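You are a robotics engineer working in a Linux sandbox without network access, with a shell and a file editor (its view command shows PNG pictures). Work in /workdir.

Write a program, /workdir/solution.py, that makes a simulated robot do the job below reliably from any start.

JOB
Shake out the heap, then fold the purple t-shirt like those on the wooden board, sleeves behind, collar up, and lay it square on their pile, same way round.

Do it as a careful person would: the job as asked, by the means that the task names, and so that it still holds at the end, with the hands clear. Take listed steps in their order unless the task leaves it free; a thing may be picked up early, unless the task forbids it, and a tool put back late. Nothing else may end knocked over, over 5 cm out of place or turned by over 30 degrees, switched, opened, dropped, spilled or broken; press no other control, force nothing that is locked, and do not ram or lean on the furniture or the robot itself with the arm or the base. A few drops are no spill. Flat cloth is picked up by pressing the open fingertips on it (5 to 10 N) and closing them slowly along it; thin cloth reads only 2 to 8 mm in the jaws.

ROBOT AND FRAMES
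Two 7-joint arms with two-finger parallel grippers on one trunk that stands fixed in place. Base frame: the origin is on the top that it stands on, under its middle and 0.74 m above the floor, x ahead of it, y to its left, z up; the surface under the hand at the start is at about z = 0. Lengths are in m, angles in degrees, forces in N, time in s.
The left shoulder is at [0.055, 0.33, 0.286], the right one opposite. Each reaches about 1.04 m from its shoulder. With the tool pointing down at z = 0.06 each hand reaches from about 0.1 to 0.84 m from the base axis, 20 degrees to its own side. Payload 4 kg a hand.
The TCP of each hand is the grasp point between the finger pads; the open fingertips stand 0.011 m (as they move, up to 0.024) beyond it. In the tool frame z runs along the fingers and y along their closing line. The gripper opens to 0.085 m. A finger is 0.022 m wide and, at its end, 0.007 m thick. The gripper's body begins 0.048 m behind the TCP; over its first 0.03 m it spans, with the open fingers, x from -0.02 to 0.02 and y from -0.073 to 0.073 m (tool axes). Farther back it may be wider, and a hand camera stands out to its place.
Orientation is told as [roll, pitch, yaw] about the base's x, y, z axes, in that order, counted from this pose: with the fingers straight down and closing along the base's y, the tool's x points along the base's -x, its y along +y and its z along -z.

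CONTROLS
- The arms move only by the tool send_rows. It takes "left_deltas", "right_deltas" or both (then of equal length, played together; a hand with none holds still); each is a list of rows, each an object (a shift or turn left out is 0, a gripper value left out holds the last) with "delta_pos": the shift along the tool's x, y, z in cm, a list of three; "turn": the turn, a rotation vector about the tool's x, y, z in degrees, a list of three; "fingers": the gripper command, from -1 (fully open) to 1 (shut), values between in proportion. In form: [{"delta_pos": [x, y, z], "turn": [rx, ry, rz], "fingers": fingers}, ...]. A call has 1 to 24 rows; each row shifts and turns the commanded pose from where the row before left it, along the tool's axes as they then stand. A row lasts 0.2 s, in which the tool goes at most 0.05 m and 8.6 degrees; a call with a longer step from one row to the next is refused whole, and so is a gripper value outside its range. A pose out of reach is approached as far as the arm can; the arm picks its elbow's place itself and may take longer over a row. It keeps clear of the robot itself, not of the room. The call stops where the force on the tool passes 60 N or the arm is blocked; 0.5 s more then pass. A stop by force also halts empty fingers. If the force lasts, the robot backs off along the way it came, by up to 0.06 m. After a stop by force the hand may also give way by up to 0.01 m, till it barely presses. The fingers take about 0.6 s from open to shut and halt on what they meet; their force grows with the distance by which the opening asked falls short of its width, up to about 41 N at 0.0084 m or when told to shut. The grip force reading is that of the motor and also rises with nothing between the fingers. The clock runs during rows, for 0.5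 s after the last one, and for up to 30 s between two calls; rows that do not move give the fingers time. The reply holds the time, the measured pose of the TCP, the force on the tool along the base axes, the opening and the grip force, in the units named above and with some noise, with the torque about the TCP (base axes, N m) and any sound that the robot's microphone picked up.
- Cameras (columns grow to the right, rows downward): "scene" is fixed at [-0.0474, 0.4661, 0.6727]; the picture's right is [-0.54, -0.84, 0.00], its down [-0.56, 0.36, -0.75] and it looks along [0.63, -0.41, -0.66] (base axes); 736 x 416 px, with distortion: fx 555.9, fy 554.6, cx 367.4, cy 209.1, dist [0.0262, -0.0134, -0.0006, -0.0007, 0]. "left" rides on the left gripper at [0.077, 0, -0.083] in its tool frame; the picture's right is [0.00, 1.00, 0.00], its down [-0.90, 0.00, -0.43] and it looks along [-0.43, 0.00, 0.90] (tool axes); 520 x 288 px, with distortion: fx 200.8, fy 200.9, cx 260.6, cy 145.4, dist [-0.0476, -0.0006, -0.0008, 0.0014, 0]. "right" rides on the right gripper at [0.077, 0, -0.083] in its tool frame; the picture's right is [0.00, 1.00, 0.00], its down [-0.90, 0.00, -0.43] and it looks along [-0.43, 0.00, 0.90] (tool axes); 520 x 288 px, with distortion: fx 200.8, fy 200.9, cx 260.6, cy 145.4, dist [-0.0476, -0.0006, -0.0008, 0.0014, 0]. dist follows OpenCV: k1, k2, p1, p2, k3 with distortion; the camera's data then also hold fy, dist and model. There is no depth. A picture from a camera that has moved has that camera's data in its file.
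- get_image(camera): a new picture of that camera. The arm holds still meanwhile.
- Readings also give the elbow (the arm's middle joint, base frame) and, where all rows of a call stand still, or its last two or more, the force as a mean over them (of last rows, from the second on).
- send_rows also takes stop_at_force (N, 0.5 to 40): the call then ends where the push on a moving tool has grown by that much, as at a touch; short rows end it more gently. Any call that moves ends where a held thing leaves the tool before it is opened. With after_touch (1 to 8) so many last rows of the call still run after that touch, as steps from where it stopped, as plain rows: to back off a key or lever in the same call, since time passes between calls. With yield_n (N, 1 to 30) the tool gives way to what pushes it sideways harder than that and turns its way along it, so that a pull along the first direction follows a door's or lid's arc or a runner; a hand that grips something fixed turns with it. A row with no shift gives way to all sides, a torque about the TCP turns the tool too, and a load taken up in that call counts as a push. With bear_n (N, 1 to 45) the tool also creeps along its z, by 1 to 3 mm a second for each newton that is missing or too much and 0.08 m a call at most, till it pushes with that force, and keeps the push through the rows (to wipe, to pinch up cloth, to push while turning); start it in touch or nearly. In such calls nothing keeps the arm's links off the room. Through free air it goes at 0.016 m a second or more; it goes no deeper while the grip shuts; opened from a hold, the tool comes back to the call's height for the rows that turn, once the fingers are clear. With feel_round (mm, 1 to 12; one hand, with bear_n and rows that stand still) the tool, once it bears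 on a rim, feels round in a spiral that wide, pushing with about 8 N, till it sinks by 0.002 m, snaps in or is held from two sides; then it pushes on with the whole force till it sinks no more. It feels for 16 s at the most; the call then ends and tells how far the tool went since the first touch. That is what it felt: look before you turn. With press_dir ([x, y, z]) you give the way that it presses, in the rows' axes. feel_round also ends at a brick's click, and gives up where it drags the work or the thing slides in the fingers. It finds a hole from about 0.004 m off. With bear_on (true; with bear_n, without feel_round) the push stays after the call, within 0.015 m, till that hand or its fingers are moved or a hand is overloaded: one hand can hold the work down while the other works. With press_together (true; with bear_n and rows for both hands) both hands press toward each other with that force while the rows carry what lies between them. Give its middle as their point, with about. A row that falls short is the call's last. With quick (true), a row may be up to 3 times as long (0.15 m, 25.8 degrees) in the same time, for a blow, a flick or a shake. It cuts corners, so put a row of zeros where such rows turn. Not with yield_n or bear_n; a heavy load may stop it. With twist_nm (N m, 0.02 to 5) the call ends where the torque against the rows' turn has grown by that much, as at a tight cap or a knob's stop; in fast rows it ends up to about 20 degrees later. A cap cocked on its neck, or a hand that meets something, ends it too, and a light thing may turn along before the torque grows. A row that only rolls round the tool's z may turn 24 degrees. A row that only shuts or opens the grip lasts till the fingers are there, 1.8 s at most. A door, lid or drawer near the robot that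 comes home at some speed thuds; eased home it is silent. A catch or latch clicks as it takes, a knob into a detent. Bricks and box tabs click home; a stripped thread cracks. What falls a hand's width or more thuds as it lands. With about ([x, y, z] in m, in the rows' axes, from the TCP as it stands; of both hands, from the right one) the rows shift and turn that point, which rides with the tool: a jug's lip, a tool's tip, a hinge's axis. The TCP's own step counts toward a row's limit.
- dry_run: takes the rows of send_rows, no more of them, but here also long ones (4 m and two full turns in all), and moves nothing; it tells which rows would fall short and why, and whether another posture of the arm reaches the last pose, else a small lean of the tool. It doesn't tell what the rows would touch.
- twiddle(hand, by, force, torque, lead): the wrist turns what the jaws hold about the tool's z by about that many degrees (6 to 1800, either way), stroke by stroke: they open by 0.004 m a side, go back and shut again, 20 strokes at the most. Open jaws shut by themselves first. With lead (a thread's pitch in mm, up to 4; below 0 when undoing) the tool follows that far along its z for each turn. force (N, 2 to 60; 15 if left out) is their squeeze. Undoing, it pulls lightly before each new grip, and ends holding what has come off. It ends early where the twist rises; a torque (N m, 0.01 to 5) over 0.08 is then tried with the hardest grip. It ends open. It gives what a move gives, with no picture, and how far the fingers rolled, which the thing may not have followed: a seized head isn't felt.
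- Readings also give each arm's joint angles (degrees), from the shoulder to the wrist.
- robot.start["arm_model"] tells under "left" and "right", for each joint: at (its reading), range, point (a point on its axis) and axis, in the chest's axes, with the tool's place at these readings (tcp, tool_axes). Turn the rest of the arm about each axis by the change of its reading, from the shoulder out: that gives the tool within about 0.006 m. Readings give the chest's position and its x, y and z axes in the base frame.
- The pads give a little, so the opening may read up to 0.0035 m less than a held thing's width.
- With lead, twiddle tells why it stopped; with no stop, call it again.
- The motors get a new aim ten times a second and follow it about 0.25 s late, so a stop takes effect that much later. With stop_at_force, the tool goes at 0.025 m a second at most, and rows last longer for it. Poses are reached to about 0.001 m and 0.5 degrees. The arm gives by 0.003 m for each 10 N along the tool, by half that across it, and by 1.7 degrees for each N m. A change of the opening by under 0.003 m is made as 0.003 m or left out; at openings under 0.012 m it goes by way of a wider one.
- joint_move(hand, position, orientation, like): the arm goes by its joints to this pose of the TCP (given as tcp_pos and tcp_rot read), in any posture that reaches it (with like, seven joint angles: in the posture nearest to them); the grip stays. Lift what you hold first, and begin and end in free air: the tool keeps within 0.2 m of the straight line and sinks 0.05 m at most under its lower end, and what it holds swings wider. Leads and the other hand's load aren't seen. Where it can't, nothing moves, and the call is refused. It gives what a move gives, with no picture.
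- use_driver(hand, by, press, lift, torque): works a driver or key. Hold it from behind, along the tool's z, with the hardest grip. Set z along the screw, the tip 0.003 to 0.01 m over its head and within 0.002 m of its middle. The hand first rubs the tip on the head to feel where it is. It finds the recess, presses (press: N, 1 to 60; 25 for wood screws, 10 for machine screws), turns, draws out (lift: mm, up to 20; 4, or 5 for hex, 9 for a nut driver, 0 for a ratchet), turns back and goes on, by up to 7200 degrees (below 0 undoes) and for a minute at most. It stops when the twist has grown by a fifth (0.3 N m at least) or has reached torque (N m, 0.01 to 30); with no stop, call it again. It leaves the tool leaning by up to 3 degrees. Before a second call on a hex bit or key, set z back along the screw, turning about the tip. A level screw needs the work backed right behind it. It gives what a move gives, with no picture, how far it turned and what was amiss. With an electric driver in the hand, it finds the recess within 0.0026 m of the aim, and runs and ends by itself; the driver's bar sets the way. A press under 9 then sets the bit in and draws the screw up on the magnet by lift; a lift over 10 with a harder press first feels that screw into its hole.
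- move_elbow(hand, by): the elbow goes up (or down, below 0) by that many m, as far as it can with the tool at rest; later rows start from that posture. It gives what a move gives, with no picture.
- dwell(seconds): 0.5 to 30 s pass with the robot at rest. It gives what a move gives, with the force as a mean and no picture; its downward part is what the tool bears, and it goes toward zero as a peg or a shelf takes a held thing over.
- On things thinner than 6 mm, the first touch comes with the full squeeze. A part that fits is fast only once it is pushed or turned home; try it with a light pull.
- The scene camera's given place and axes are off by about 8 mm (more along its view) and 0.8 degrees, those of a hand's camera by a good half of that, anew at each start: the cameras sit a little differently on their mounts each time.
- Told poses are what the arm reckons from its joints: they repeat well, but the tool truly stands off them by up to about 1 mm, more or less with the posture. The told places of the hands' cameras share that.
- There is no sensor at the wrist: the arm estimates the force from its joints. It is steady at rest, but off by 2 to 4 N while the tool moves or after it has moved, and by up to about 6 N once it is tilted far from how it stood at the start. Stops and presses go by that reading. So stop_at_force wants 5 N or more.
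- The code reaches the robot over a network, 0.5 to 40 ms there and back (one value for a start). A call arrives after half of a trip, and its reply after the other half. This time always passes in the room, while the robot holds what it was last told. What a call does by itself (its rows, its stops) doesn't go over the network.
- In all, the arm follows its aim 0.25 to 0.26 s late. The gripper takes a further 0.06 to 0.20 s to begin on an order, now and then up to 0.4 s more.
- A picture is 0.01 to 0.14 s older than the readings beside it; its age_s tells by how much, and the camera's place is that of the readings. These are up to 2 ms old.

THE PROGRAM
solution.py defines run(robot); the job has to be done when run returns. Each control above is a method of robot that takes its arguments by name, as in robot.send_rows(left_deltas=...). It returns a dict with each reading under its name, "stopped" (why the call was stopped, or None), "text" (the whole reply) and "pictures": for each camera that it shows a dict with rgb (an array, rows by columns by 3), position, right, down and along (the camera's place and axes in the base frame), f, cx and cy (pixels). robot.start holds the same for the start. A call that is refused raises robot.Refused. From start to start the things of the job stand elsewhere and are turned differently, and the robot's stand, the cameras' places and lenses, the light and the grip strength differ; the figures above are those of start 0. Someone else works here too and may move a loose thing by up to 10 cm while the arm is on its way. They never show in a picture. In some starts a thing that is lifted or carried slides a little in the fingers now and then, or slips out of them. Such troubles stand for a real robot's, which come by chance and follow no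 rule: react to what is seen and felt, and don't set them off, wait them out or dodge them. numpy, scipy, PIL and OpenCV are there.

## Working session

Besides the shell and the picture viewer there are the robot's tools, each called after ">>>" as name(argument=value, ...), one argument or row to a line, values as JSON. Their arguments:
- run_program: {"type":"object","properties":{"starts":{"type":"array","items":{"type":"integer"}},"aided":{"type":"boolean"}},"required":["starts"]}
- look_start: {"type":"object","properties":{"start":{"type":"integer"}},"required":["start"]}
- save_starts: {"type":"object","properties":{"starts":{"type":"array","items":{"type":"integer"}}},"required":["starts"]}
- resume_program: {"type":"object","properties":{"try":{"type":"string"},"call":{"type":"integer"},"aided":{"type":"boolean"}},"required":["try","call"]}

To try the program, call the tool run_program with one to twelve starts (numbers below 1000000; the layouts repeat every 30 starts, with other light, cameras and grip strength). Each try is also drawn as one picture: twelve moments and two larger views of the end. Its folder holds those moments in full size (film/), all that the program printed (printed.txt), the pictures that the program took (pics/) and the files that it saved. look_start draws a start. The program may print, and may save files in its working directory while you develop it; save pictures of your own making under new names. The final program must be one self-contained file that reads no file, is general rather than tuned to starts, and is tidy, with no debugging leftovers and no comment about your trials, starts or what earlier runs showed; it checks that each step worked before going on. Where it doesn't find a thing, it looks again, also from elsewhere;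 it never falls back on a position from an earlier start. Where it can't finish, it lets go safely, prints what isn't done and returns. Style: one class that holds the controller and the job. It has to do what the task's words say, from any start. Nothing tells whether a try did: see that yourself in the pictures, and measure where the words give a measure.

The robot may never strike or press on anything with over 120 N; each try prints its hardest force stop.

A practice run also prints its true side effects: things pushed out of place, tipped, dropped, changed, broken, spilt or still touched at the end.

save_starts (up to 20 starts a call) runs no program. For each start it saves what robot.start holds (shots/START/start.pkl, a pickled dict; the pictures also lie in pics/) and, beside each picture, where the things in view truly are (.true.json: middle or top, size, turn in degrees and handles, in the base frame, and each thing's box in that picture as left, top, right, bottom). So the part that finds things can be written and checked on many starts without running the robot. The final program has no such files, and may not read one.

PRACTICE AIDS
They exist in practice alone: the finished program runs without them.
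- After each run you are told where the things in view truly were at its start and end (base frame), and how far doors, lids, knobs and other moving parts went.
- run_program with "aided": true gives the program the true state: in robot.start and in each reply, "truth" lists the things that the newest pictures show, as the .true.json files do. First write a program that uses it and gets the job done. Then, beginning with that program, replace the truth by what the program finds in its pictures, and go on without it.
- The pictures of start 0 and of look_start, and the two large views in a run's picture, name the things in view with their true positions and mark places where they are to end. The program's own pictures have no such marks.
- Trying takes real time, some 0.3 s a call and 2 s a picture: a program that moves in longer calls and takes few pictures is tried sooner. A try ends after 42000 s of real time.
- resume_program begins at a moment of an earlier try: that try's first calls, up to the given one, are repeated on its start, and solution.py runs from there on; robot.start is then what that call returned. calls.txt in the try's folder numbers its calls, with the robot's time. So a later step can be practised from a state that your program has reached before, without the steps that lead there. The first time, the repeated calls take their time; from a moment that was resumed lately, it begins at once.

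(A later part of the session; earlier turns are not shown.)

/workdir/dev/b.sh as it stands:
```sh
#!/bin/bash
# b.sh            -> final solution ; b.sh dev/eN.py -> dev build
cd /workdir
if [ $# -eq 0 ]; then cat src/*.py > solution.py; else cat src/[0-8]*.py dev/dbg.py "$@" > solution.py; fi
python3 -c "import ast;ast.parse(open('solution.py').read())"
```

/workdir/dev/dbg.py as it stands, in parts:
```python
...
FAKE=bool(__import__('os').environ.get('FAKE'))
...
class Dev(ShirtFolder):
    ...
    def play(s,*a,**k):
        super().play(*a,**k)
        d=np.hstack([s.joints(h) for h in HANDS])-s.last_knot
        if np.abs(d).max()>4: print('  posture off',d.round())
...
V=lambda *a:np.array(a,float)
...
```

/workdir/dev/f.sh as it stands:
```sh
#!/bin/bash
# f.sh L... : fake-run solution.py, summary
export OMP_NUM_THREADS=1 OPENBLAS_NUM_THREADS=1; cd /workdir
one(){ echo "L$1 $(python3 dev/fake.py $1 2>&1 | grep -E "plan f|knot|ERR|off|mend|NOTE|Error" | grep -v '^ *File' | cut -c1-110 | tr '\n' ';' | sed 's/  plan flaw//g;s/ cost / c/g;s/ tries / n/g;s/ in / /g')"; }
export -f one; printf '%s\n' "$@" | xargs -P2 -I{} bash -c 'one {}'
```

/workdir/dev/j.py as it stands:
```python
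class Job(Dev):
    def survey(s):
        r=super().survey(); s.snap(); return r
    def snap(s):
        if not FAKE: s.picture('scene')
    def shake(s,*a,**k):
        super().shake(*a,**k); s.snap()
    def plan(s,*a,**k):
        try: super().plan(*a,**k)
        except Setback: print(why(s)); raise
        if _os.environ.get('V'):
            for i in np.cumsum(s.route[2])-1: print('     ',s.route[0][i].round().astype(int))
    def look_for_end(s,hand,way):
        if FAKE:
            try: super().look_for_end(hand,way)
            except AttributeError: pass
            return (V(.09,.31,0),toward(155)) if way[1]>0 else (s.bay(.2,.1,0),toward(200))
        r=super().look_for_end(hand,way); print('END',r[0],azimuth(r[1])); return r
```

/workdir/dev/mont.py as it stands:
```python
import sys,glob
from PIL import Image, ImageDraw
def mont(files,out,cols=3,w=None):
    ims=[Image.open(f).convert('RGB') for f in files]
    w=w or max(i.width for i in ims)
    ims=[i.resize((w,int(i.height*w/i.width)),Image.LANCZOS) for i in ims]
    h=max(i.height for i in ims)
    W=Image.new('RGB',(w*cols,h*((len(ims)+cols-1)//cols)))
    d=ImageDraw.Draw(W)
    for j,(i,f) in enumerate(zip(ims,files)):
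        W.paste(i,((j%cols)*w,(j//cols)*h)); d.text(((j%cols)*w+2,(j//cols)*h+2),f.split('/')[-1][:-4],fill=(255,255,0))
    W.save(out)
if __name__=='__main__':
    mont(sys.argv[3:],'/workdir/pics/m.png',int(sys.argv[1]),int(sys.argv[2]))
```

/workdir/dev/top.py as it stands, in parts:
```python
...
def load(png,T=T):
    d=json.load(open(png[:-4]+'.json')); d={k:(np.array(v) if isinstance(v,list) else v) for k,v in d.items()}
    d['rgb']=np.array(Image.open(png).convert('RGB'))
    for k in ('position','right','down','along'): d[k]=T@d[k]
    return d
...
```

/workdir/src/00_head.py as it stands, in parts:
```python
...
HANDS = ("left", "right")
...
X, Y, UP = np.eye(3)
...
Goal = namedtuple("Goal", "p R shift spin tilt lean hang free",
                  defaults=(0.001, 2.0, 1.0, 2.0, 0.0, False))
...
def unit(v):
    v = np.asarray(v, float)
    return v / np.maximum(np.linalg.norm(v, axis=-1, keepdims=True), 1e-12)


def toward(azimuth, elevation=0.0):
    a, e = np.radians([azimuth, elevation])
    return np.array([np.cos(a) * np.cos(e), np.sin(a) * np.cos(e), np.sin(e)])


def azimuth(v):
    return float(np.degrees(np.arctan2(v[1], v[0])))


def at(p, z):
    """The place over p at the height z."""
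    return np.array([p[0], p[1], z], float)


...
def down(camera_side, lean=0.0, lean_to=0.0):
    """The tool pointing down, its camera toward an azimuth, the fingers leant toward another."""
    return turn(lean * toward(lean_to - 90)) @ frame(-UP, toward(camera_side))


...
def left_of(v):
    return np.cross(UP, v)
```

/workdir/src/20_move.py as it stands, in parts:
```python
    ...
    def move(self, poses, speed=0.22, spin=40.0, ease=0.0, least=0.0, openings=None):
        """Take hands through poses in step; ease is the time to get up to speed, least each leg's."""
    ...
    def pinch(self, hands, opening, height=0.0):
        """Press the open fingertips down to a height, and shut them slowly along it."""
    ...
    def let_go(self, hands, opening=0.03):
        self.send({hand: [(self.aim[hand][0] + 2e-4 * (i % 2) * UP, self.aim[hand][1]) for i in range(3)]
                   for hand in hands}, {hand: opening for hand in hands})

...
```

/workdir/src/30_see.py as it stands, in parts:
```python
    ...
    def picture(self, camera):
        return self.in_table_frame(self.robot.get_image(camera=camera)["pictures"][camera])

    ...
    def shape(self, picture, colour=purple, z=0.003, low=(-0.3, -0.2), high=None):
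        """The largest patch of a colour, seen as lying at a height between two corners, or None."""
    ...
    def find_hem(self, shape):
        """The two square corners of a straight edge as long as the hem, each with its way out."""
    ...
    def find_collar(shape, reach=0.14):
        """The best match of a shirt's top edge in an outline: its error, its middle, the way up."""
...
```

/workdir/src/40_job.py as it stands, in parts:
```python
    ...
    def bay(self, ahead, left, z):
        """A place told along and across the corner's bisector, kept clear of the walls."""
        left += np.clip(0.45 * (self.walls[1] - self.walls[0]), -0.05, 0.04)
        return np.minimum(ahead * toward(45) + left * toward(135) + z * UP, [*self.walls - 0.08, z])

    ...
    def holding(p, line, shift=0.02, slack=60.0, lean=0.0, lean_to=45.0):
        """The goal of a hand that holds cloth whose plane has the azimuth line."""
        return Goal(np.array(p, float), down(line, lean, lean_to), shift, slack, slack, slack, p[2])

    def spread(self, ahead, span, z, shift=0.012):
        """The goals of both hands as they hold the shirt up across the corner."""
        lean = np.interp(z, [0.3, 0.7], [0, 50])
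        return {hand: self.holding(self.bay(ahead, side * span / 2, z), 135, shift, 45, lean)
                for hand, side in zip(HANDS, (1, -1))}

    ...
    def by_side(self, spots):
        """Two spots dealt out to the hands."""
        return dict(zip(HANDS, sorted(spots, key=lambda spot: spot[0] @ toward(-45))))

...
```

View /workdir/pics/t.png

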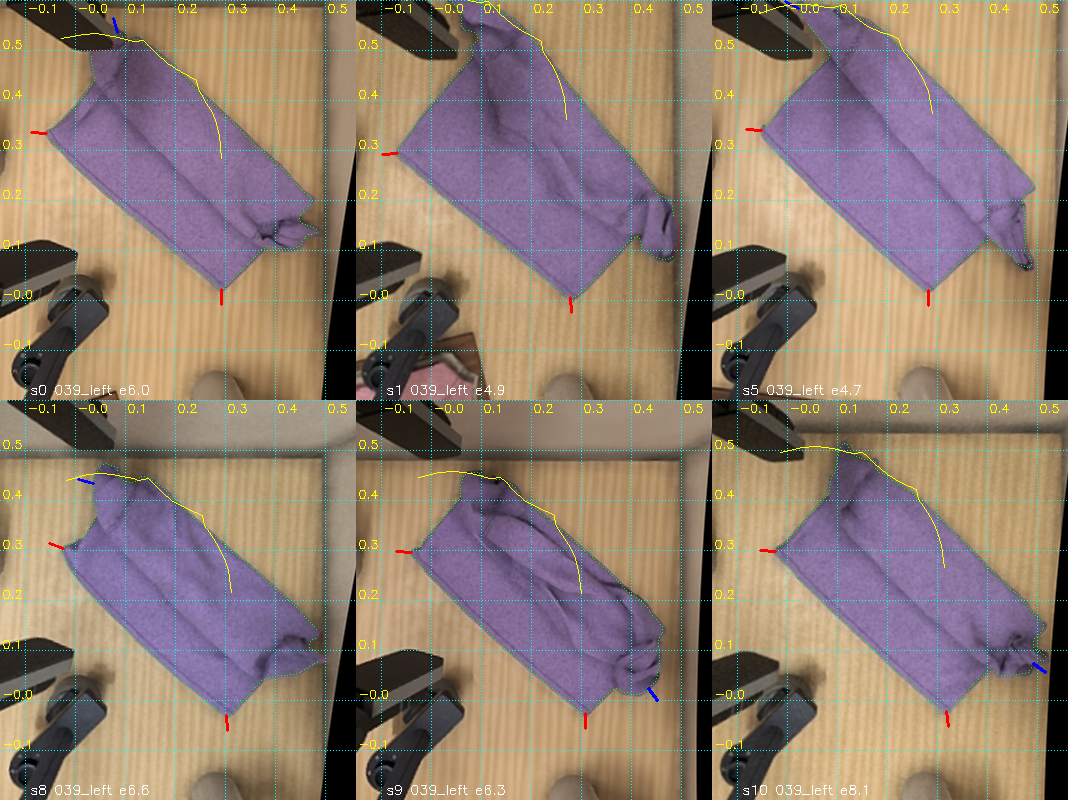

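```bash
cd /workdir
cat > dev/e11.py <<'E'
def edge(shape,p,way,band=.015):
    d=shape.line-p; return p+way*(d@way)[np.abs(d@left_of(way))<band].max()
def square_end(shape,mid,up,depth):
    a,b=(edge(shape,mid+s*.13*left_of(up),-up) for s in (1,-1)); up=-left_of(unit(a-b)); o=(a+b)/2
    l,r=(edge(shape,o+depth*up,s*left_of(up)) for s in (1,-1))
    return at((l+r)/2-depth*up,0),up,np.linalg.norm(l-r)
class J(Job):
    def lane(s,x,z,half,slack=25,lean=None,shift=.003):
        y=min(s.walls[1]-.295,.27); lean=np.interp(z,[.2,.7],[0,50]) if lean is None else lean
        return {h:s.holding((x,y+k*half,z),90,shift,slack,lean,0) for h,k in zip(HANDS,(1,-1))}
    def release(s,way,opening=.025):
        s.let_go(HANDS,opening)
        s.move({h:[(s.aim[h][0]+.02*way+.005*UP,s.aim[h][1]),(s.aim[h][0]+.02*way+.08*UP,s.aim[h][1])] for h in HANDS},.15)
    def take(self, spots, then, meanwhile=None, opening=0.05, spin=10.0):
        stages=[{**(meanwhile or {}),**{hand: Goal(at(p, z), down(ridge), 0.001, spin, 1, 30, 0.0, free) for hand,(p,ridge) in spots.items()}} for z,free in ((0.09,True),(0.02,False))]
        self.plan(stages+then,tuple(spots)); self.play(2,openings=dict.fromkeys(spots,opening)); self.pinch(spots,opening,0.001)
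def hemlay(c,hem):
    spots=c.by_side([(p-.02*w,azimuth(w)+90) for p,w in hem]); h=np.linalg.norm(spots['left'][0]-spots['right'][0])/2
    far=c.walls[0]-.045; near=.1
    c.take(spots,[c.spread(.26,1.8*h,.4,.04),c.lane(.25,.73,h,45,shift=.01),c.lane(far,.66,h,45),c.lane(far-.09,.54,h,45),c.lane(far,.40,h,45),c.lane(near+.07,.09,h),c.lane(near,.02,h)],spin=20)
    c.play(2); c.shake(HANDS,.035*X+.015*UP,2); c.play(3,speed=.22,ease=.4); c.snap(); c.play(speed=.22,ease=.4); c.release(-X*.3)
def halve(c,o,u,w,under=.285):
    h=w/2-.016; spots={hand:(o+under*u+k*h*left_of(u),azimuth(u)+90) for hand,k in zip(HANDS,(1,-1))}
    far=c.walls[0]-.03; near=.1
    c.take(spots,[c.lane(.33,.2,h),c.lane(.33,.44,h),c.lane(far,.39,h),c.lane(far-.05,.33,h),c.lane(near+.07,.075,h),c.lane(near,.02,h)],spin=5)
    c.play(2); c.shake(HANDS,.02*X+.01*UP,2); c.play(1,speed=.15,ease=.4); c.snap(); c.play(speed=.18,ease=.4); c.release(-X*.3)
def sides(c,o,u,under=.285):
    v=left_of(u); a,b=o+.143*v+(under-.018)*u,o+.143*v+.025*u; span=np.linalg.norm(a-b)
    print('ridge',a,b,span)
    x0=.38; yr=min(c.walls[1]-.12,.42)
    path=[(-.07,.25),(-.07,.55),(-.07,.49),(-.18,.38),(-.295,.27),(-.17,.19),(-.06,.10),(0,.02)]
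    st=[{h:c.holding((x0-k*span,yr+dy,z),0,.002,20 if z>.05 else 10,20*(z>.3),45) for h,k in zip(HANDS,(1,0))} for dy,z in path]
    c.take({'right':(a,azimuth(u)),'left':(b,azimuth(u))},st,spin=5)
    c.play(1,speed=.15); c.snap(); c.play(1,speed=.2); c.snap()
    c.play(3,speed=.15,ease=.4); c.snap(); c.play(speed=.15,ease=.4); c.snap(); c.release(Y)
def walls_of(robot):
    if FAKE: return None
    return WALLS
WALLS=(.545,.635)
def exp(robot):
    c=J(robot,walls_of(robot),32)
    if FAKE: c.survey(); hem=[(c.bay(.2,s*.235,0),toward(225-45*s)) for s in (1,-1)]
    else: hem=next(filter(None,(c.find_hem(c.shape(c.picture(h))) for h in HANDS)))
    hemlay(c,hem); sh=c.survey(); y=min(c.walls[1]-.295,.27)
    R=[(V(.08,y,0),X,.47)] if FAKE else [square_end(s,V(.1,y,0),X,.27) for s in sh]; print('HEM',R)
    halve(c,*R[0]); sh=c.survey()
    R=[(V(.08,y,0),X,.47)] if FAKE else [square_end(s,V(.1,y,0),X,.04) for s in sh]; print('FOLD',R,[c.find_collar(s) for s in sh])
    sides(c,*R[0][:2]); c.survey()
E
dev/b.sh dev/j.py dev/e11.py && dev/f.sh 0 1 2 5 8 10
```

```text
L0  0.60 c20 n1 0.2s; 0.87 c470 n4 4.0s;  ctrl off left [ 5. -0.  3. -0.  1. -0. -1.];  ctrl off right [ 4.  3. -4. -0.  7.  2. -5.];  posture off [ 9. -0.  7.  0.  3. -0. -1.  8.  5. -7. -0. 11.  4. -8.];  mended 0.32; 0.60 c12 n1 0.2s; 0.60 c96 n1 0.5s; 0.60 c9 n1 0.2s;  posture off [ 1.  0.  1. -0.  1. -0. -1. -4. -0. -1. -0. -2.  1.  3.]; 0.60 c104 n1 0.7s; 0.60 c10 n1 0.2s;
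L1  0.60 c13 n1 0.2s; 0.60 c207 n4 4.5s;  ctrl off left [ 4. -0.  3.  0.  1. -0. -0.];  ctrl off right [ 5.  3. -4. -0.  7.  2. -5.];  posture off [ 7. -0.  6.  0.  1. -0. -0.  8.  5. -7. -0. 12.  4. -8.];  mended 0.32; 0.60 c10 n1 0.2s;  ctrl off right [-4. -0. -1. -0. -2.  1.  2.];  posture off [-1.  0. -0. -0. -0.  0.  1. -5. -0. -2. -0. -2.  1.  3.]; 0.60 c93 n1 0.6s;  posture off [ 3. -0.  4.  0. -1.  0.  1. -3. -0. -1.  0. -1. -0.  1.]; 0.60 c10 n1 0.2s;  ctrl off right [-3. -0. -1.  0. -1.  1.  2.];  posture off [ 2.  0.  1.  0.  1. -0. -1. -4. -0. -1. -0. -2.  1.  3.]; 0.60 c106 n1 0.7s; 0.60 c8 n1 0.2s;
L2  0.60 c10 n1 0.2s; 0.72 c425 n2 1.9s;  ctrl off right [ 2.  1. -3. -0.  3.  1. -3.];  posture off [-2.  0. -1. -0. -1. -0.  0.  4.  2. -5. -0.  6.  1. -5.];  ctrl off left [11. -2.  5.  0.  6.  1. -3.];  mended 0.53;  posture off [ 2.  1.  5.  0. -4.  1.  2.  0.  0.  0. -0.  0.  0. -0.]; 0.60 c26 n1 0.2s; 0.60 c195 n1 0.6s;  ctrl off right [ 4.  0.  0.  0.  1.  1. -3.];  posture off [ 4.  0.  5.  0. -1. -0.  1.  7.  0.  1.  0.  2.  2. -6.];  posture off [ 3.  0.  5.  0. -4.  0.  3.  9. -0.  4.  0.  1.  4. -4.];  posture off [ 3.  0.  4.  0. -4.  0.  4.  5.  1.  7.  0. -3.  5.  4.]; 0.60 c13 n1 0.2s; 0.60 c58 n1 0.7s; 0.60 c7 n1 0.2s;
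L5  0.60 c13 n1 0.2s; 0.75 c273 n2 2.5s;  posture off [-5.  0. -3. -0. -1.  0.  1. -2. -1.  1.  0. -3. -2.  2.];  ctrl off left [ 9. -1.  6.  0.  3. -0. -2.];  posture off [ 4.  2.  8.  0. -6.  2.  3.  1.  0.  0. -0.  0.  0. -0.];  posture off [ 4.  2.  7.  0. -7.  2.  7. -0.  0. -1. -0.  1.  0. -1.]; 0.60 c13 n1 0.2s; 0.60 c98 n1 0.6s;  posture off [ 2.  0.  5.  0. -4.  1.  3. -0.  0. -0. -0.  0.  0. -0.];  posture off [ 4.  0.  6.  0. -2.  0.  2.  0.  0.  0. -0.  0.  0. -0.];  posture off [ 3.  0.  6.  0. -4.  1.  3.  0.  0.  0. -0.  0.  0. -0.];  posture off [ 3.  1.  5.  0. -4.  1.  4.  0. -0.  0. -0. -0.  0.  0.]; 0.60 c10 n1 0.2s; 0.60 c54 n1 0.7s;  ctrl off right [-1.  1. -3. -0.  3.  0. -2.];  posture off [-1.  0. -1. -0.  1.  0. -1. -2.  1. -4. -0.  4.  0. -3.];  posture off [-1.  0. -1. -0.  0.  0. -0. -3.  1. -5. -0.  3.  0. -2.];  posture off [-1. -0. -1. -0. -0. -0.  0. -3.  0. -6. -0.  2.  1. -1.];  posture off [-1.  0. -2. -0.  0.  0. -0. -5.  0. -6. -0.  1.  0. -1.];  posture off [-1.  0. -1. -0.  1.  0. -1. -2.  0. -5. -0.  5.  0. -3.]; 0.60 c13 n1 0.2s;
L8  0.60 c18 n1 0.2s; 1.22 c885 n6 5.6s;knot 57/58 Rlim3:5.7 Rp0:4.3 Rpost10:3.1 Rpost11:2.9;ERR Setback('there is no room for a move');
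L10  0.60 c12 n1 0.2s; 0.71 c318 n2 2.2s;  posture off [-5.  0. -3. -0. -1.  0.  1.  1.  0. -1. -0.  1.  0. -1.];  ctrl off left [17. -2. 10.  0.  7. -0. -3.];  mended 0.50;  posture off [ 3.  1.  6.  0. -4.  1.  2.  0. -0.  0. -0.  0.  0.  0.];  posture off [ 3.  1.  5.  0. -5.  2.  5. -2.  1. -3.  0.  1. -2. -1.]; 0.60 c61 n1 0.2s; 0.60 c280 n1 0.7s;  mended 0.52;  ctrl off right [ 7.  2.  2. -0.  2.  1. -4.];  posture off [ 0. -0.  0.  0. -0.  0.  0. 10.  2.  3. -0.  3.  2. -6.];  mended 0.51; 0.60 c50 n1 0.2s;  ctrl off right [ 3.  1.  1. -0.  2.  0. -2.]; 0.60 c202 n1 0.7s; 0.60 c50 n1 0.2s;
```

>>> resume_program(
  try="013_start5",
  call=32,
  aided=true,
)

```text
start 5: the program ran to its end; ended at 150 s after 45 calls; force stops 0; side effects: none; picture: runs/016_start5/film.png
truly, at the start (base frame, m): daisy t-shirt middle [0.408, 0.201, 0.044], its own corners (two of the hem, then the upper outer ends) [[0.338, 0.138, 0.004], [0.405, 0.223, 0.002], [0.422, 0.05, 0.012], [0.317, 0.207, 0.001]], the middle of its top edge [0.516, 0.242, 0.004], 12% lying open
truly, at the end (base frame, m): daisy t-shirt middle [0.399, 0.026, 0.013], its own corners (two of the hem, then the upper outer ends) [[0.537, -0.053, 0.002], [0.473, -0.097, 0.002], [0.415, 0.061, 0.001], [0.454, -0.052, 0.005]], the middle of its top edge [0.494, -0.133, 0.002], 29% lying open
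```

```bash
cd /workdir; cut -c1-230 runs/016_start5/log.txt | grep -v "pic left\|pic right" | tail -70; ls runs/016_start5/pics | grep png | tr '\n' ' '
```

```text
  plan flaw 0.66 cost 249 tries 1 in 1.6s
#34 t72.0 rt9 send l[-0.018  0.325  0.037] q[50, 47, -16, 128, 35, 53, -8] Fz2.1 w0.0505 r[0.287 0.045 0.042] q[8, 38, -25, 130, 3, 33, 138] Fz0.1 w0.0505  
#35 t74.9 rt42 send l[-0.017  0.326  0.027] q[51, 49, -14, 128, 36, 52, -10] Fz24.9 w0.0043 r[0.288 0.045 0.028] q[8, 40, -24, 130, 4, 30, 138] Fz17.0 w0.0037  
#36 t78.6 rt85 send l[0.232 0.474 0.742] q[27, -5, 5, 55, 2, 72, 98] Fz-0.9 w0.0037 r[0.236 0.045 0.74 ] q[-17, -37, -39, 57, 7, 95, 43] Fz-1.2 w0.0037  
#37 t80.0 rt99 send l[0.196 0.473 0.727] q[26, -11, 6, 63, 1, 70, 100] Fz-3.0 w0.0037 r[0.223 0.045 0.734] q[-17, -38, -40, 58, 6, 95, 41] Fz1.1 w0.0037  right hand out of reach, approached as far as the arm can: row 4 (row 4: the
  ctrl off left [-1. -5.  1.  8. -1. -2.  2.]
#38 pic scene own [[0.225, 0.494, 0.703], [0.229, 0.069, 0.702], [0.214, 0.022, 0.191], [0.223, 0.484, 0.176]] neck [0.223 0.231 0.08 ] open 0.09
#39 t83.9 rt140 send l[0.485 0.481 0.421] q[26, 29, 3, 59, -13, 55, 91] Fz-1.1 w0.0037 r[0.484 0.053 0.419] q[-32, -22, -47, 108, 17, 63, 45] Fz1.6 w0.0031  
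#40 pic scene own [[0.506, 0.488, 0.386], [0.491, 0.055, 0.377], [0.398, 0.029, 0.001], [0.414, 0.479, 0.001]] neck [0.501 0.236 0.002] open 0.2
#41 t88.2 rt191 send l[0.104 0.484 0.045] q[15, 35, 4, 117, 2, 33, 118] Fz-0.6 w0.0037 r[0.118 0.063 0.04 ] q[-113, -51, -139, 127, -64, 71, 59] Fz0.1 w0.0031  
#42 t89.7 rt204 send l[0.104 0.485 0.045] q[15, 35, 4, 117, 2, 34, 118] Fz0.0 w0.0257 r[0.118 0.062 0.04 ] q[-113, -51, -139, 126, -64, 71, 60] Fz-0.2 w0.0251  
#43 t91.0 rt215 send l[0.098 0.485 0.125] q[14, 25, 4, 114, 3, 47, 119] Fz-0.6 w0.0257 r[0.111 0.062 0.12 ] q[-107, -38, -133, 125, -54, 76, 46] Fz-2.3 w0.0251  
  plan flaw 0.60 cost 50 tries 1 in 0.2s
#44 t93.9 rt217 send l[0.074 0.302 0.441] q[17, -25, 0, 107, -19, 76, 42] Fz-1.4 w0.0849 r[0.306 0.065 0.439] q[-97, 30, -145, 104, 7, 77, 10] Fz-1.2 w0.0853  
#47 pic scene own [[0.077, 0.482, 0.002], [0.071, 0.052, 0.002], [0.395, 0.029, 0.001], [0.412, 0.479, 0.001]] neck [0.5   0.235 0.002] open 0.62
HEM [(array([0.081, 0.238, 0.   ]), array([ 1.   ,  0.031, -0.   ]), np.float64(0.47773965017557707)), (array([0.085, 0.233, 0.   ]), array([ 1.   ,  0.031, -0.   ]), np.float64(0.4684605532812873))]
  plan flaw 0.60 cost 246 tries 1 in 0.8s
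#48 t98.5 rt235 send l[0.361 0.471 0.047] q[22, 53, -5, 73, 2, 55, 108] Fz-0.3 w0.0499 r[0.374 0.032 0.043] q[-123, -45, -136, 121, -23, 49, 49] Fz1.4 w0.0505  
#49 t101.7 rt289 send l[0.36  0.47  0.028] q[21, 55, -6, 73, 2, 53, 108] Fz1.1 w0.0037 r[0.372 0.035 0.033] q[-123, -47, -137, 121, -25, 48, 50] Fz27.8 w0.0084  
#50 t104.9 rt334 send l[0.321 0.491 0.463] q[10, 16, -10, 64, -6, 75, 116] Fz-1.8 w0.0037 r[0.33  0.044 0.464] q[-84, 17, -141, 88, 18, 101, -3] Fz-0.9 w0.0081  
#51 t107.5 rt367 send l[0.32  0.491 0.462] q[10, 16, -11, 65, -6, 75, 116] Fz-3.1 w0.0037 r[0.329 0.044 0.464] q[-83, 17, -140, 88, 18, 101, -3] Fz-0.3 w0.0081  
#52 pic scene own [[0.276, 0.501, 0.141], [0.289, 0.039, 0.145], [0.32, 0.056, 0.421], [0.32, 0.472, 0.205]] neck [0.354 0.216 0.139] open 0.13
#53 t110.2 rt407 send l[0.494 0.493 0.409] q[10, 30, -16, 66, -16, 44, 116] Fz-3.6 w0.0037 r[0.494 0.051 0.407] q[-86, -3, -127, 106, 46, 86, 4] Fz1.6 w0.0077  
  posture off [-0.  0. -1. -0.  0. -0.  0.  7.  0.  7.  0. -0. -0.  1.]
#54 pic scene own [[0.473, 0.508, 0.091], [0.486, 0.038, 0.084], [0.513, 0.049, 0.372], [0.518, 0.474, 0.159]] neck [0.532 0.211 0.098] open 0.12
#55 t114.4 rt469 send l[0.104 0.496 0.044] q[4, 38, -4, 111, 1, 40, 127] Fz0.6 w0.0037 r[0.115 0.059 0.04 ] q[-112, -50, -148, 116, -49, 69, 19] Fz3.6 w0.0068  
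#56 t116.2 rt494 send l[0.104 0.496 0.044] q[4, 38, -4, 111, 0, 41, 127] Fz0.5 w0.0248 r[0.115 0.058 0.039] q[-112, -50, -148, 116, -49, 69, 19] Fz1.6 w0.0248  
#57 t117.5 rt504 send l[0.098 0.496 0.124] q[2, 28, -5, 108, 1, 53, 127] Fz-0.7 w0.0248 r[0.109 0.058 0.119] q[-108, -39, -144, 114, -42, 77, 10] Fz-2.0 w0.0248  
  plan flaw 0.60 cost 49 tries 1 in 0.2s
#58 t121.0 rt507 send l[0.075 0.303 0.44 ] q[4, -25, -6, 106, -24, 79, 48] Fz-1.6 w0.0853 r[0.305 0.066 0.439] q[-97, 30, -146, 104, 8, 76, 5] Fz0.6 w0.0853  
#61 pic scene own [[0.352, 0.496, 0.023], [0.378, 0.026, 0.002], [0.115, 0.049, 0.004], [0.334, 0.47, 0.011]] neck [0.392 0.208 0.004] open 0.44
FOLD [(array([0.082, 0.257, 0.   ]), array([ 1.   , -0.002, -0.   ]), np.float64(0.4972332277725711)), (array([0.084, 0.249, 0.   ]), array([ 1.   , -0.023, -0.   ]), np.float64(0.4800608316618939))] [(np.float64(0.004135937614955
ridge [0.35 0.4  0.  ] [0.108 0.4   0.   ] 0.24199999999999997
  plan flaw 0.60 cost 203 tries 1 in 0.8s
#62 t125.9 rt519 send l[0.112 0.4   0.045] q[29, 33, 6, 122, -1, 32, 22] Fz-1.5 w0.0505 r[0.353 0.398 0.045] q[-128, -59, -139, 70, -42, 66, -53] Fz-1.3 w0.0505  
#63 t128.8 rt559 send l[0.113 0.4   0.029] q[29, 36, 5, 122, -1, 30, 22] Fz8.5 w0.0068 r[0.353 0.399 0.029] q[-127, -61, -139, 71, -43, 64, -53] Fz6.3 w0.0047  
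#64 t132.2 rt615 send l[0.139 0.348 0.276] q[38, 5, 4, 107, 1, 66, 10] Fz-2.4 w0.0068 r[0.381 0.347 0.274] q[-123, -39, -130, 67, -29, 83, -57] Fz-2.1 w0.0047  
#65 pic scene own [[0.414, 0.358, 0.163], [0.412, 0.159, 0.002], [0.152, 0.163, 0.004], [0.356, 0.372, 0.095]] neck [0.424 0.284 0.099] open 0.22
#66 t134.8 rt651 send l[0.128 0.345 0.573] q[43, -14, -1, 76, 13, 90, 4] Fz-1.5 w0.0065 r[0.372 0.339 0.57 ] q[-105, -24, -117, 46, -11, 90, -66] Fz-0.6 w0.0047  
#67 pic scene own [[0.423, 0.368, 0.478], [0.409, 0.36, 0.185], [0.264, 0.347, 0.063], [0.361, 0.377, 0.407]] neck [0.437 0.324 0.395] open 0.07
#68 t138.5 rt697 send l[0.138 0.126 0.296] q[50, 7, -18, 102, 0, 68, -20] Fz-2.3 w0.0065 r[0.382 0.127 0.294] q[-110, -20, -121, 95, -12, 83, -50] Fz1.0 w0.0047  
#69 pic scene own [[0.416, 0.141, 0.18], [0.4, 0.255, 0.002], [0.25, 0.337, 0.001], [0.356, 0.147, 0.112]] neck [0.441 0.11  0.107] open 0.19
#70 t142.5 rt749 send l[0.141 0.42  0.046] q[20, 34, -2, 120, 3, 28, 21] Fz2.1 w0.0065 r[0.382 0.418 0.044] q[-128, -62, -137, 66, -41, 65, -54] Fz2.3 w0.0047  
#71 pic scene own [[0.418, 0.343, 0.002], [0.402, 0.267, 0.002], [0.25, 0.337, 0.001], [0.357, 0.285, 0.006]] neck [0.442 0.257 0.002] open 0.28
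#72 t144.1 rt771 send l[0.141 0.42  0.046] q[20, 34, -2, 120, 3, 28, 21] Fz1.3 w0.0251 r[0.382 0.418 0.044] q[-128, -62, -137, 66, -41, 65, -54] Fz2.0 w0.0245  
#73 t146.2 rt784 send l[0.14  0.44  0.125] q[16, 24, -3, 114, 2, 43, 24] Fz-1.0 w0.0251 r[0.382 0.438 0.124] q[-130, -58, -136, 56, -38, 77, -59] Fz0.1 w0.0245  
  plan flaw 0.60 cost 48 tries 1 in 0.2s
#74 t149.4 rt787 send l[0.077 0.298 0.442] q[16, -25, -4, 106, -17, 76, 30] Fz-2.4 w0.0853 r[0.303 0.067 0.442] q[-94, 29, -146, 102, 10, 78, -1] Fz-0.3 w0.0853  
#77 pic scene own [[0.417, 0.342, 0.002], [0.403, 0.266, 0.002], [0.25, 0.337, 0.001], [0.358, 0.284, 0.005]] neck [0.443 0.255 0.002] open 0.29
043_scene.png 044_left.png 051_scene.png 053_scene.png 059_left.png 060_right.png 061_scene.png 068_scene.png 070_scene.png 076_left.png 077_right.png 078_scene.png 083_scene.png 085_scene.png 087_scene.png 089_scene.png 093_left.png 094_right.png 095_scene.png 
```

```bash
cd /workdir; python3 dev/mont.py 3 490 runs/016_start5/pics/{051,053,061,068,070,078,083,085,087,089,095}_scene.png; K="x=(0.0,.58),y=(-.08,.58),res=.0013" C=3 python3 dev/top.py runs/016_start5/pics/{059_left,076_left,093_left}.png
```

```text
(no output)
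```

View /workdir/pics/m.png

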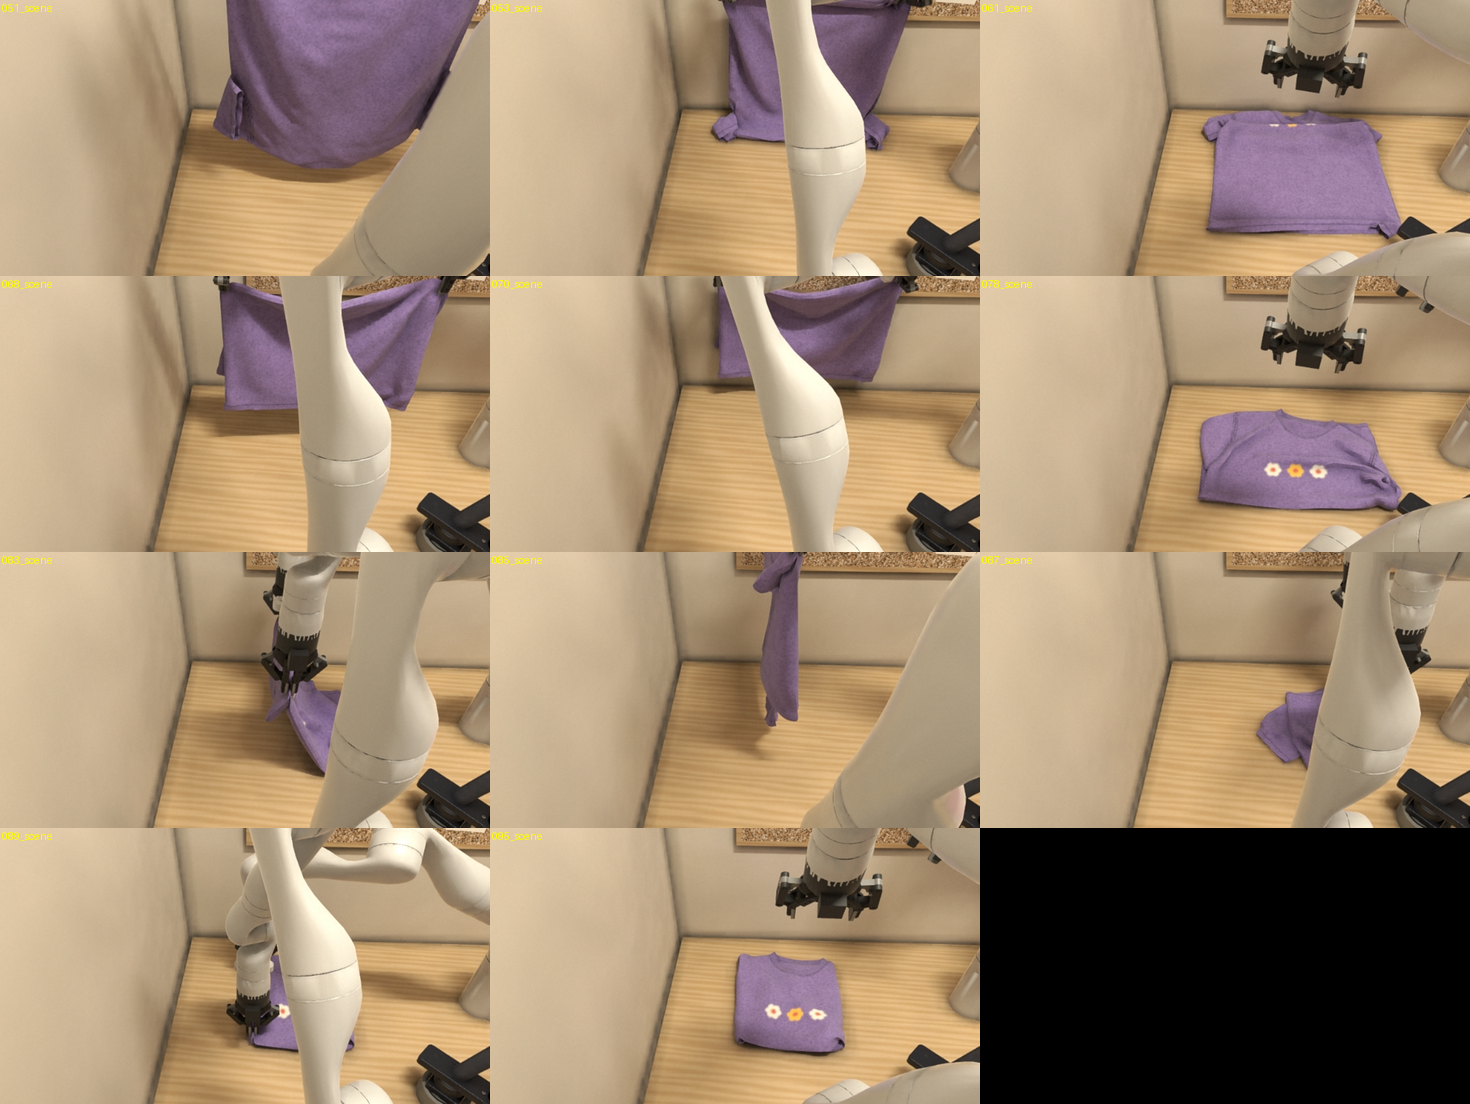

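View /workdir/pics/t.png

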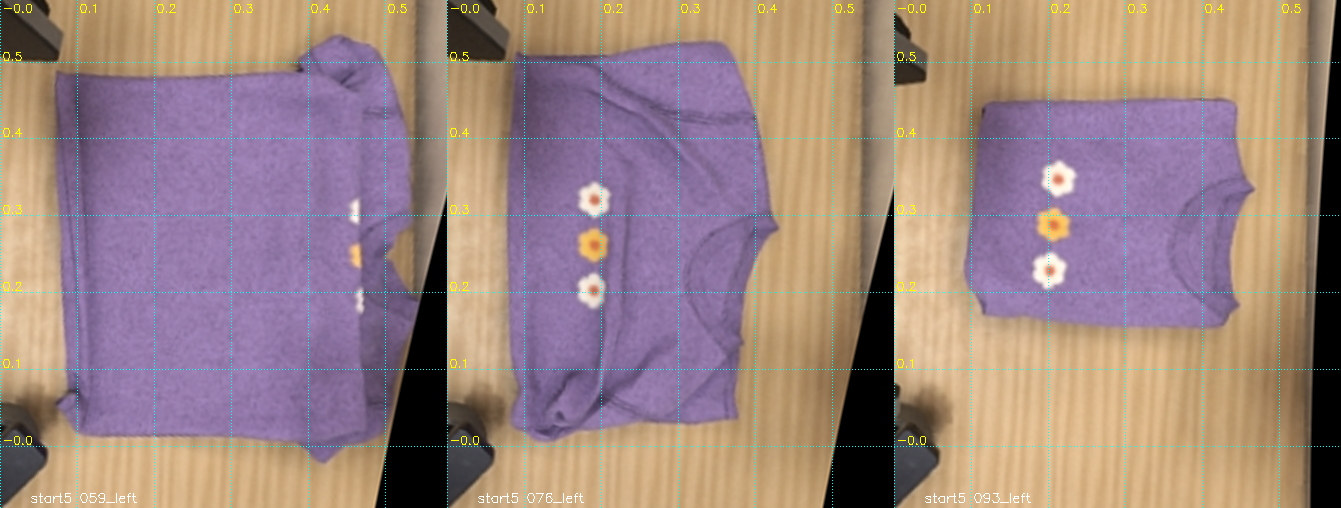

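```bash
cd /workdir
grep -l "leaves\|slip\|left the" runs/*/log.txt runs/*/printed.txt 2>/dev/null | head; grep -h "out of reach" runs/01[3-6]*/log.txt | sed 's/.*hand out/hand out/' | cut -c1-200 | sort | uniq -c | sort -rn | head -20; grep "#37" runs/016_start5/log.txt | cut -c170-500
```

```text
      7 <run_path>.Setback: a move was cut short: out of reach
      7     raise Setback("a move was cut short: %s" % (self.reading["stopped"] or "out of reach"))
      1 hand out of reach, approached as far as the arm can: row 7 (row 7: the arm would meet the robot's body; short by 0.019 m and 4.0 degrees)
      1 hand out of reach, approached as far as the arm can: row 7 (row 7: the arm would meet the robot's body; short by 0.018 m and 4.0 degrees)
      1 hand out of reach, approached as far as the arm can: row 5 (row 5: the arm would meet the robot's body; short by 0.032 m and 7.0 degrees)
      1 hand out of reach, approached as far as the arm can: row 5 (row 5: the arm would meet the robot's body; short by 0.019 m and 1.0 degrees)
      1 hand out of reach, approached as far as the arm can: row 5 (row 5: the arm would meet the robot's body; short by 0.017 m and 0.0 degrees)
      1 hand out of reach, approached as far as the arm can: row 4 (row 4: the arm would meet the robot's body; short by 0.024 m and 0.0 degrees)
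      1 hand out of reach, approached as far as the arm can: row 10 (row 10: the arm would meet the robot's body; short by 0.02 m and 10.0 degrees)
      1 hand out of reach, approached as far as the arm can: row 10 (row 10: the arm would meet the robot's body; short by 0.005 m and 1.0 degrees)
of reach, approached as far as the arm can: row 4 (row 4: the arm would meet the robot's body; short by 0.024 m and 0.0 degrees)
```

```bash
cd /workdir && python3 - <<'E'
import pickle
s=pickle.load(open('shots/0/start.pkl','rb'))
print(s.keys()); print(s['text'][:1500])
E
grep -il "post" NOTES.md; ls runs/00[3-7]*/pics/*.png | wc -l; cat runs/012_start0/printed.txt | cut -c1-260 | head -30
```

```text
dict_keys(['stopped', 'text', 'time_s', 'left_tcp_pos', 'left_tcp_rot', 'left_wrist_force', 'left_wrist_torque', 'left_grip_width', 'left_gripper_force', 'left_joint angles', 'left_elbow', 'right_tcp_pos', 'right_tcp_rot', 'right_wrist_force', 'right_wrist_torque', 'right_grip_width', 'right_gripper_force', 'right_joint angles', 'right_elbow', 'chest position', 'chest axes', 'pictures', 'arm_model'])
time_s: 0.0
left_tcp_pos: [0.311, 0.3388, 0.2989]
left_tcp_rot: [0.0, 0.0, 0.0]
left_wrist_force: [0.0, 0.0, 0.0]
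left_wrist_torque: [0.0, 0.0, 0.0]
left_grip_width: 0.0851
left_gripper_force: 0.0
left_joint angles: [-94.7, -24.5, -62.3, 112.9, -21.9, 79.8, -141.2]
left_elbow: [0.0659, 0.15, 0.666]
right_tcp_pos: [0.3714, 0.0597, 0.2891]
right_tcp_rot: [0.0, 0.0, 0.0]
right_wrist_force: [0.0, 0.0, 0.0]
right_wrist_torque: [0.0, 0.0, 0.0]
right_grip_width: 0.0851
right_gripper_force: 0.2
right_joint angles: [51.8, 26.9, 0.9, 74.5, -0.4, 78.5, 129.1]
right_elbow: [0.182, -0.184, 0.661]
chest position: [0.0, -0.0, 0.286]
chest axes: [[1.0, -0.0002, 0.0], [0.0002, 1.0, 0.0], [0.0, 0.0, 1.0]]
NOTES.md
47
```

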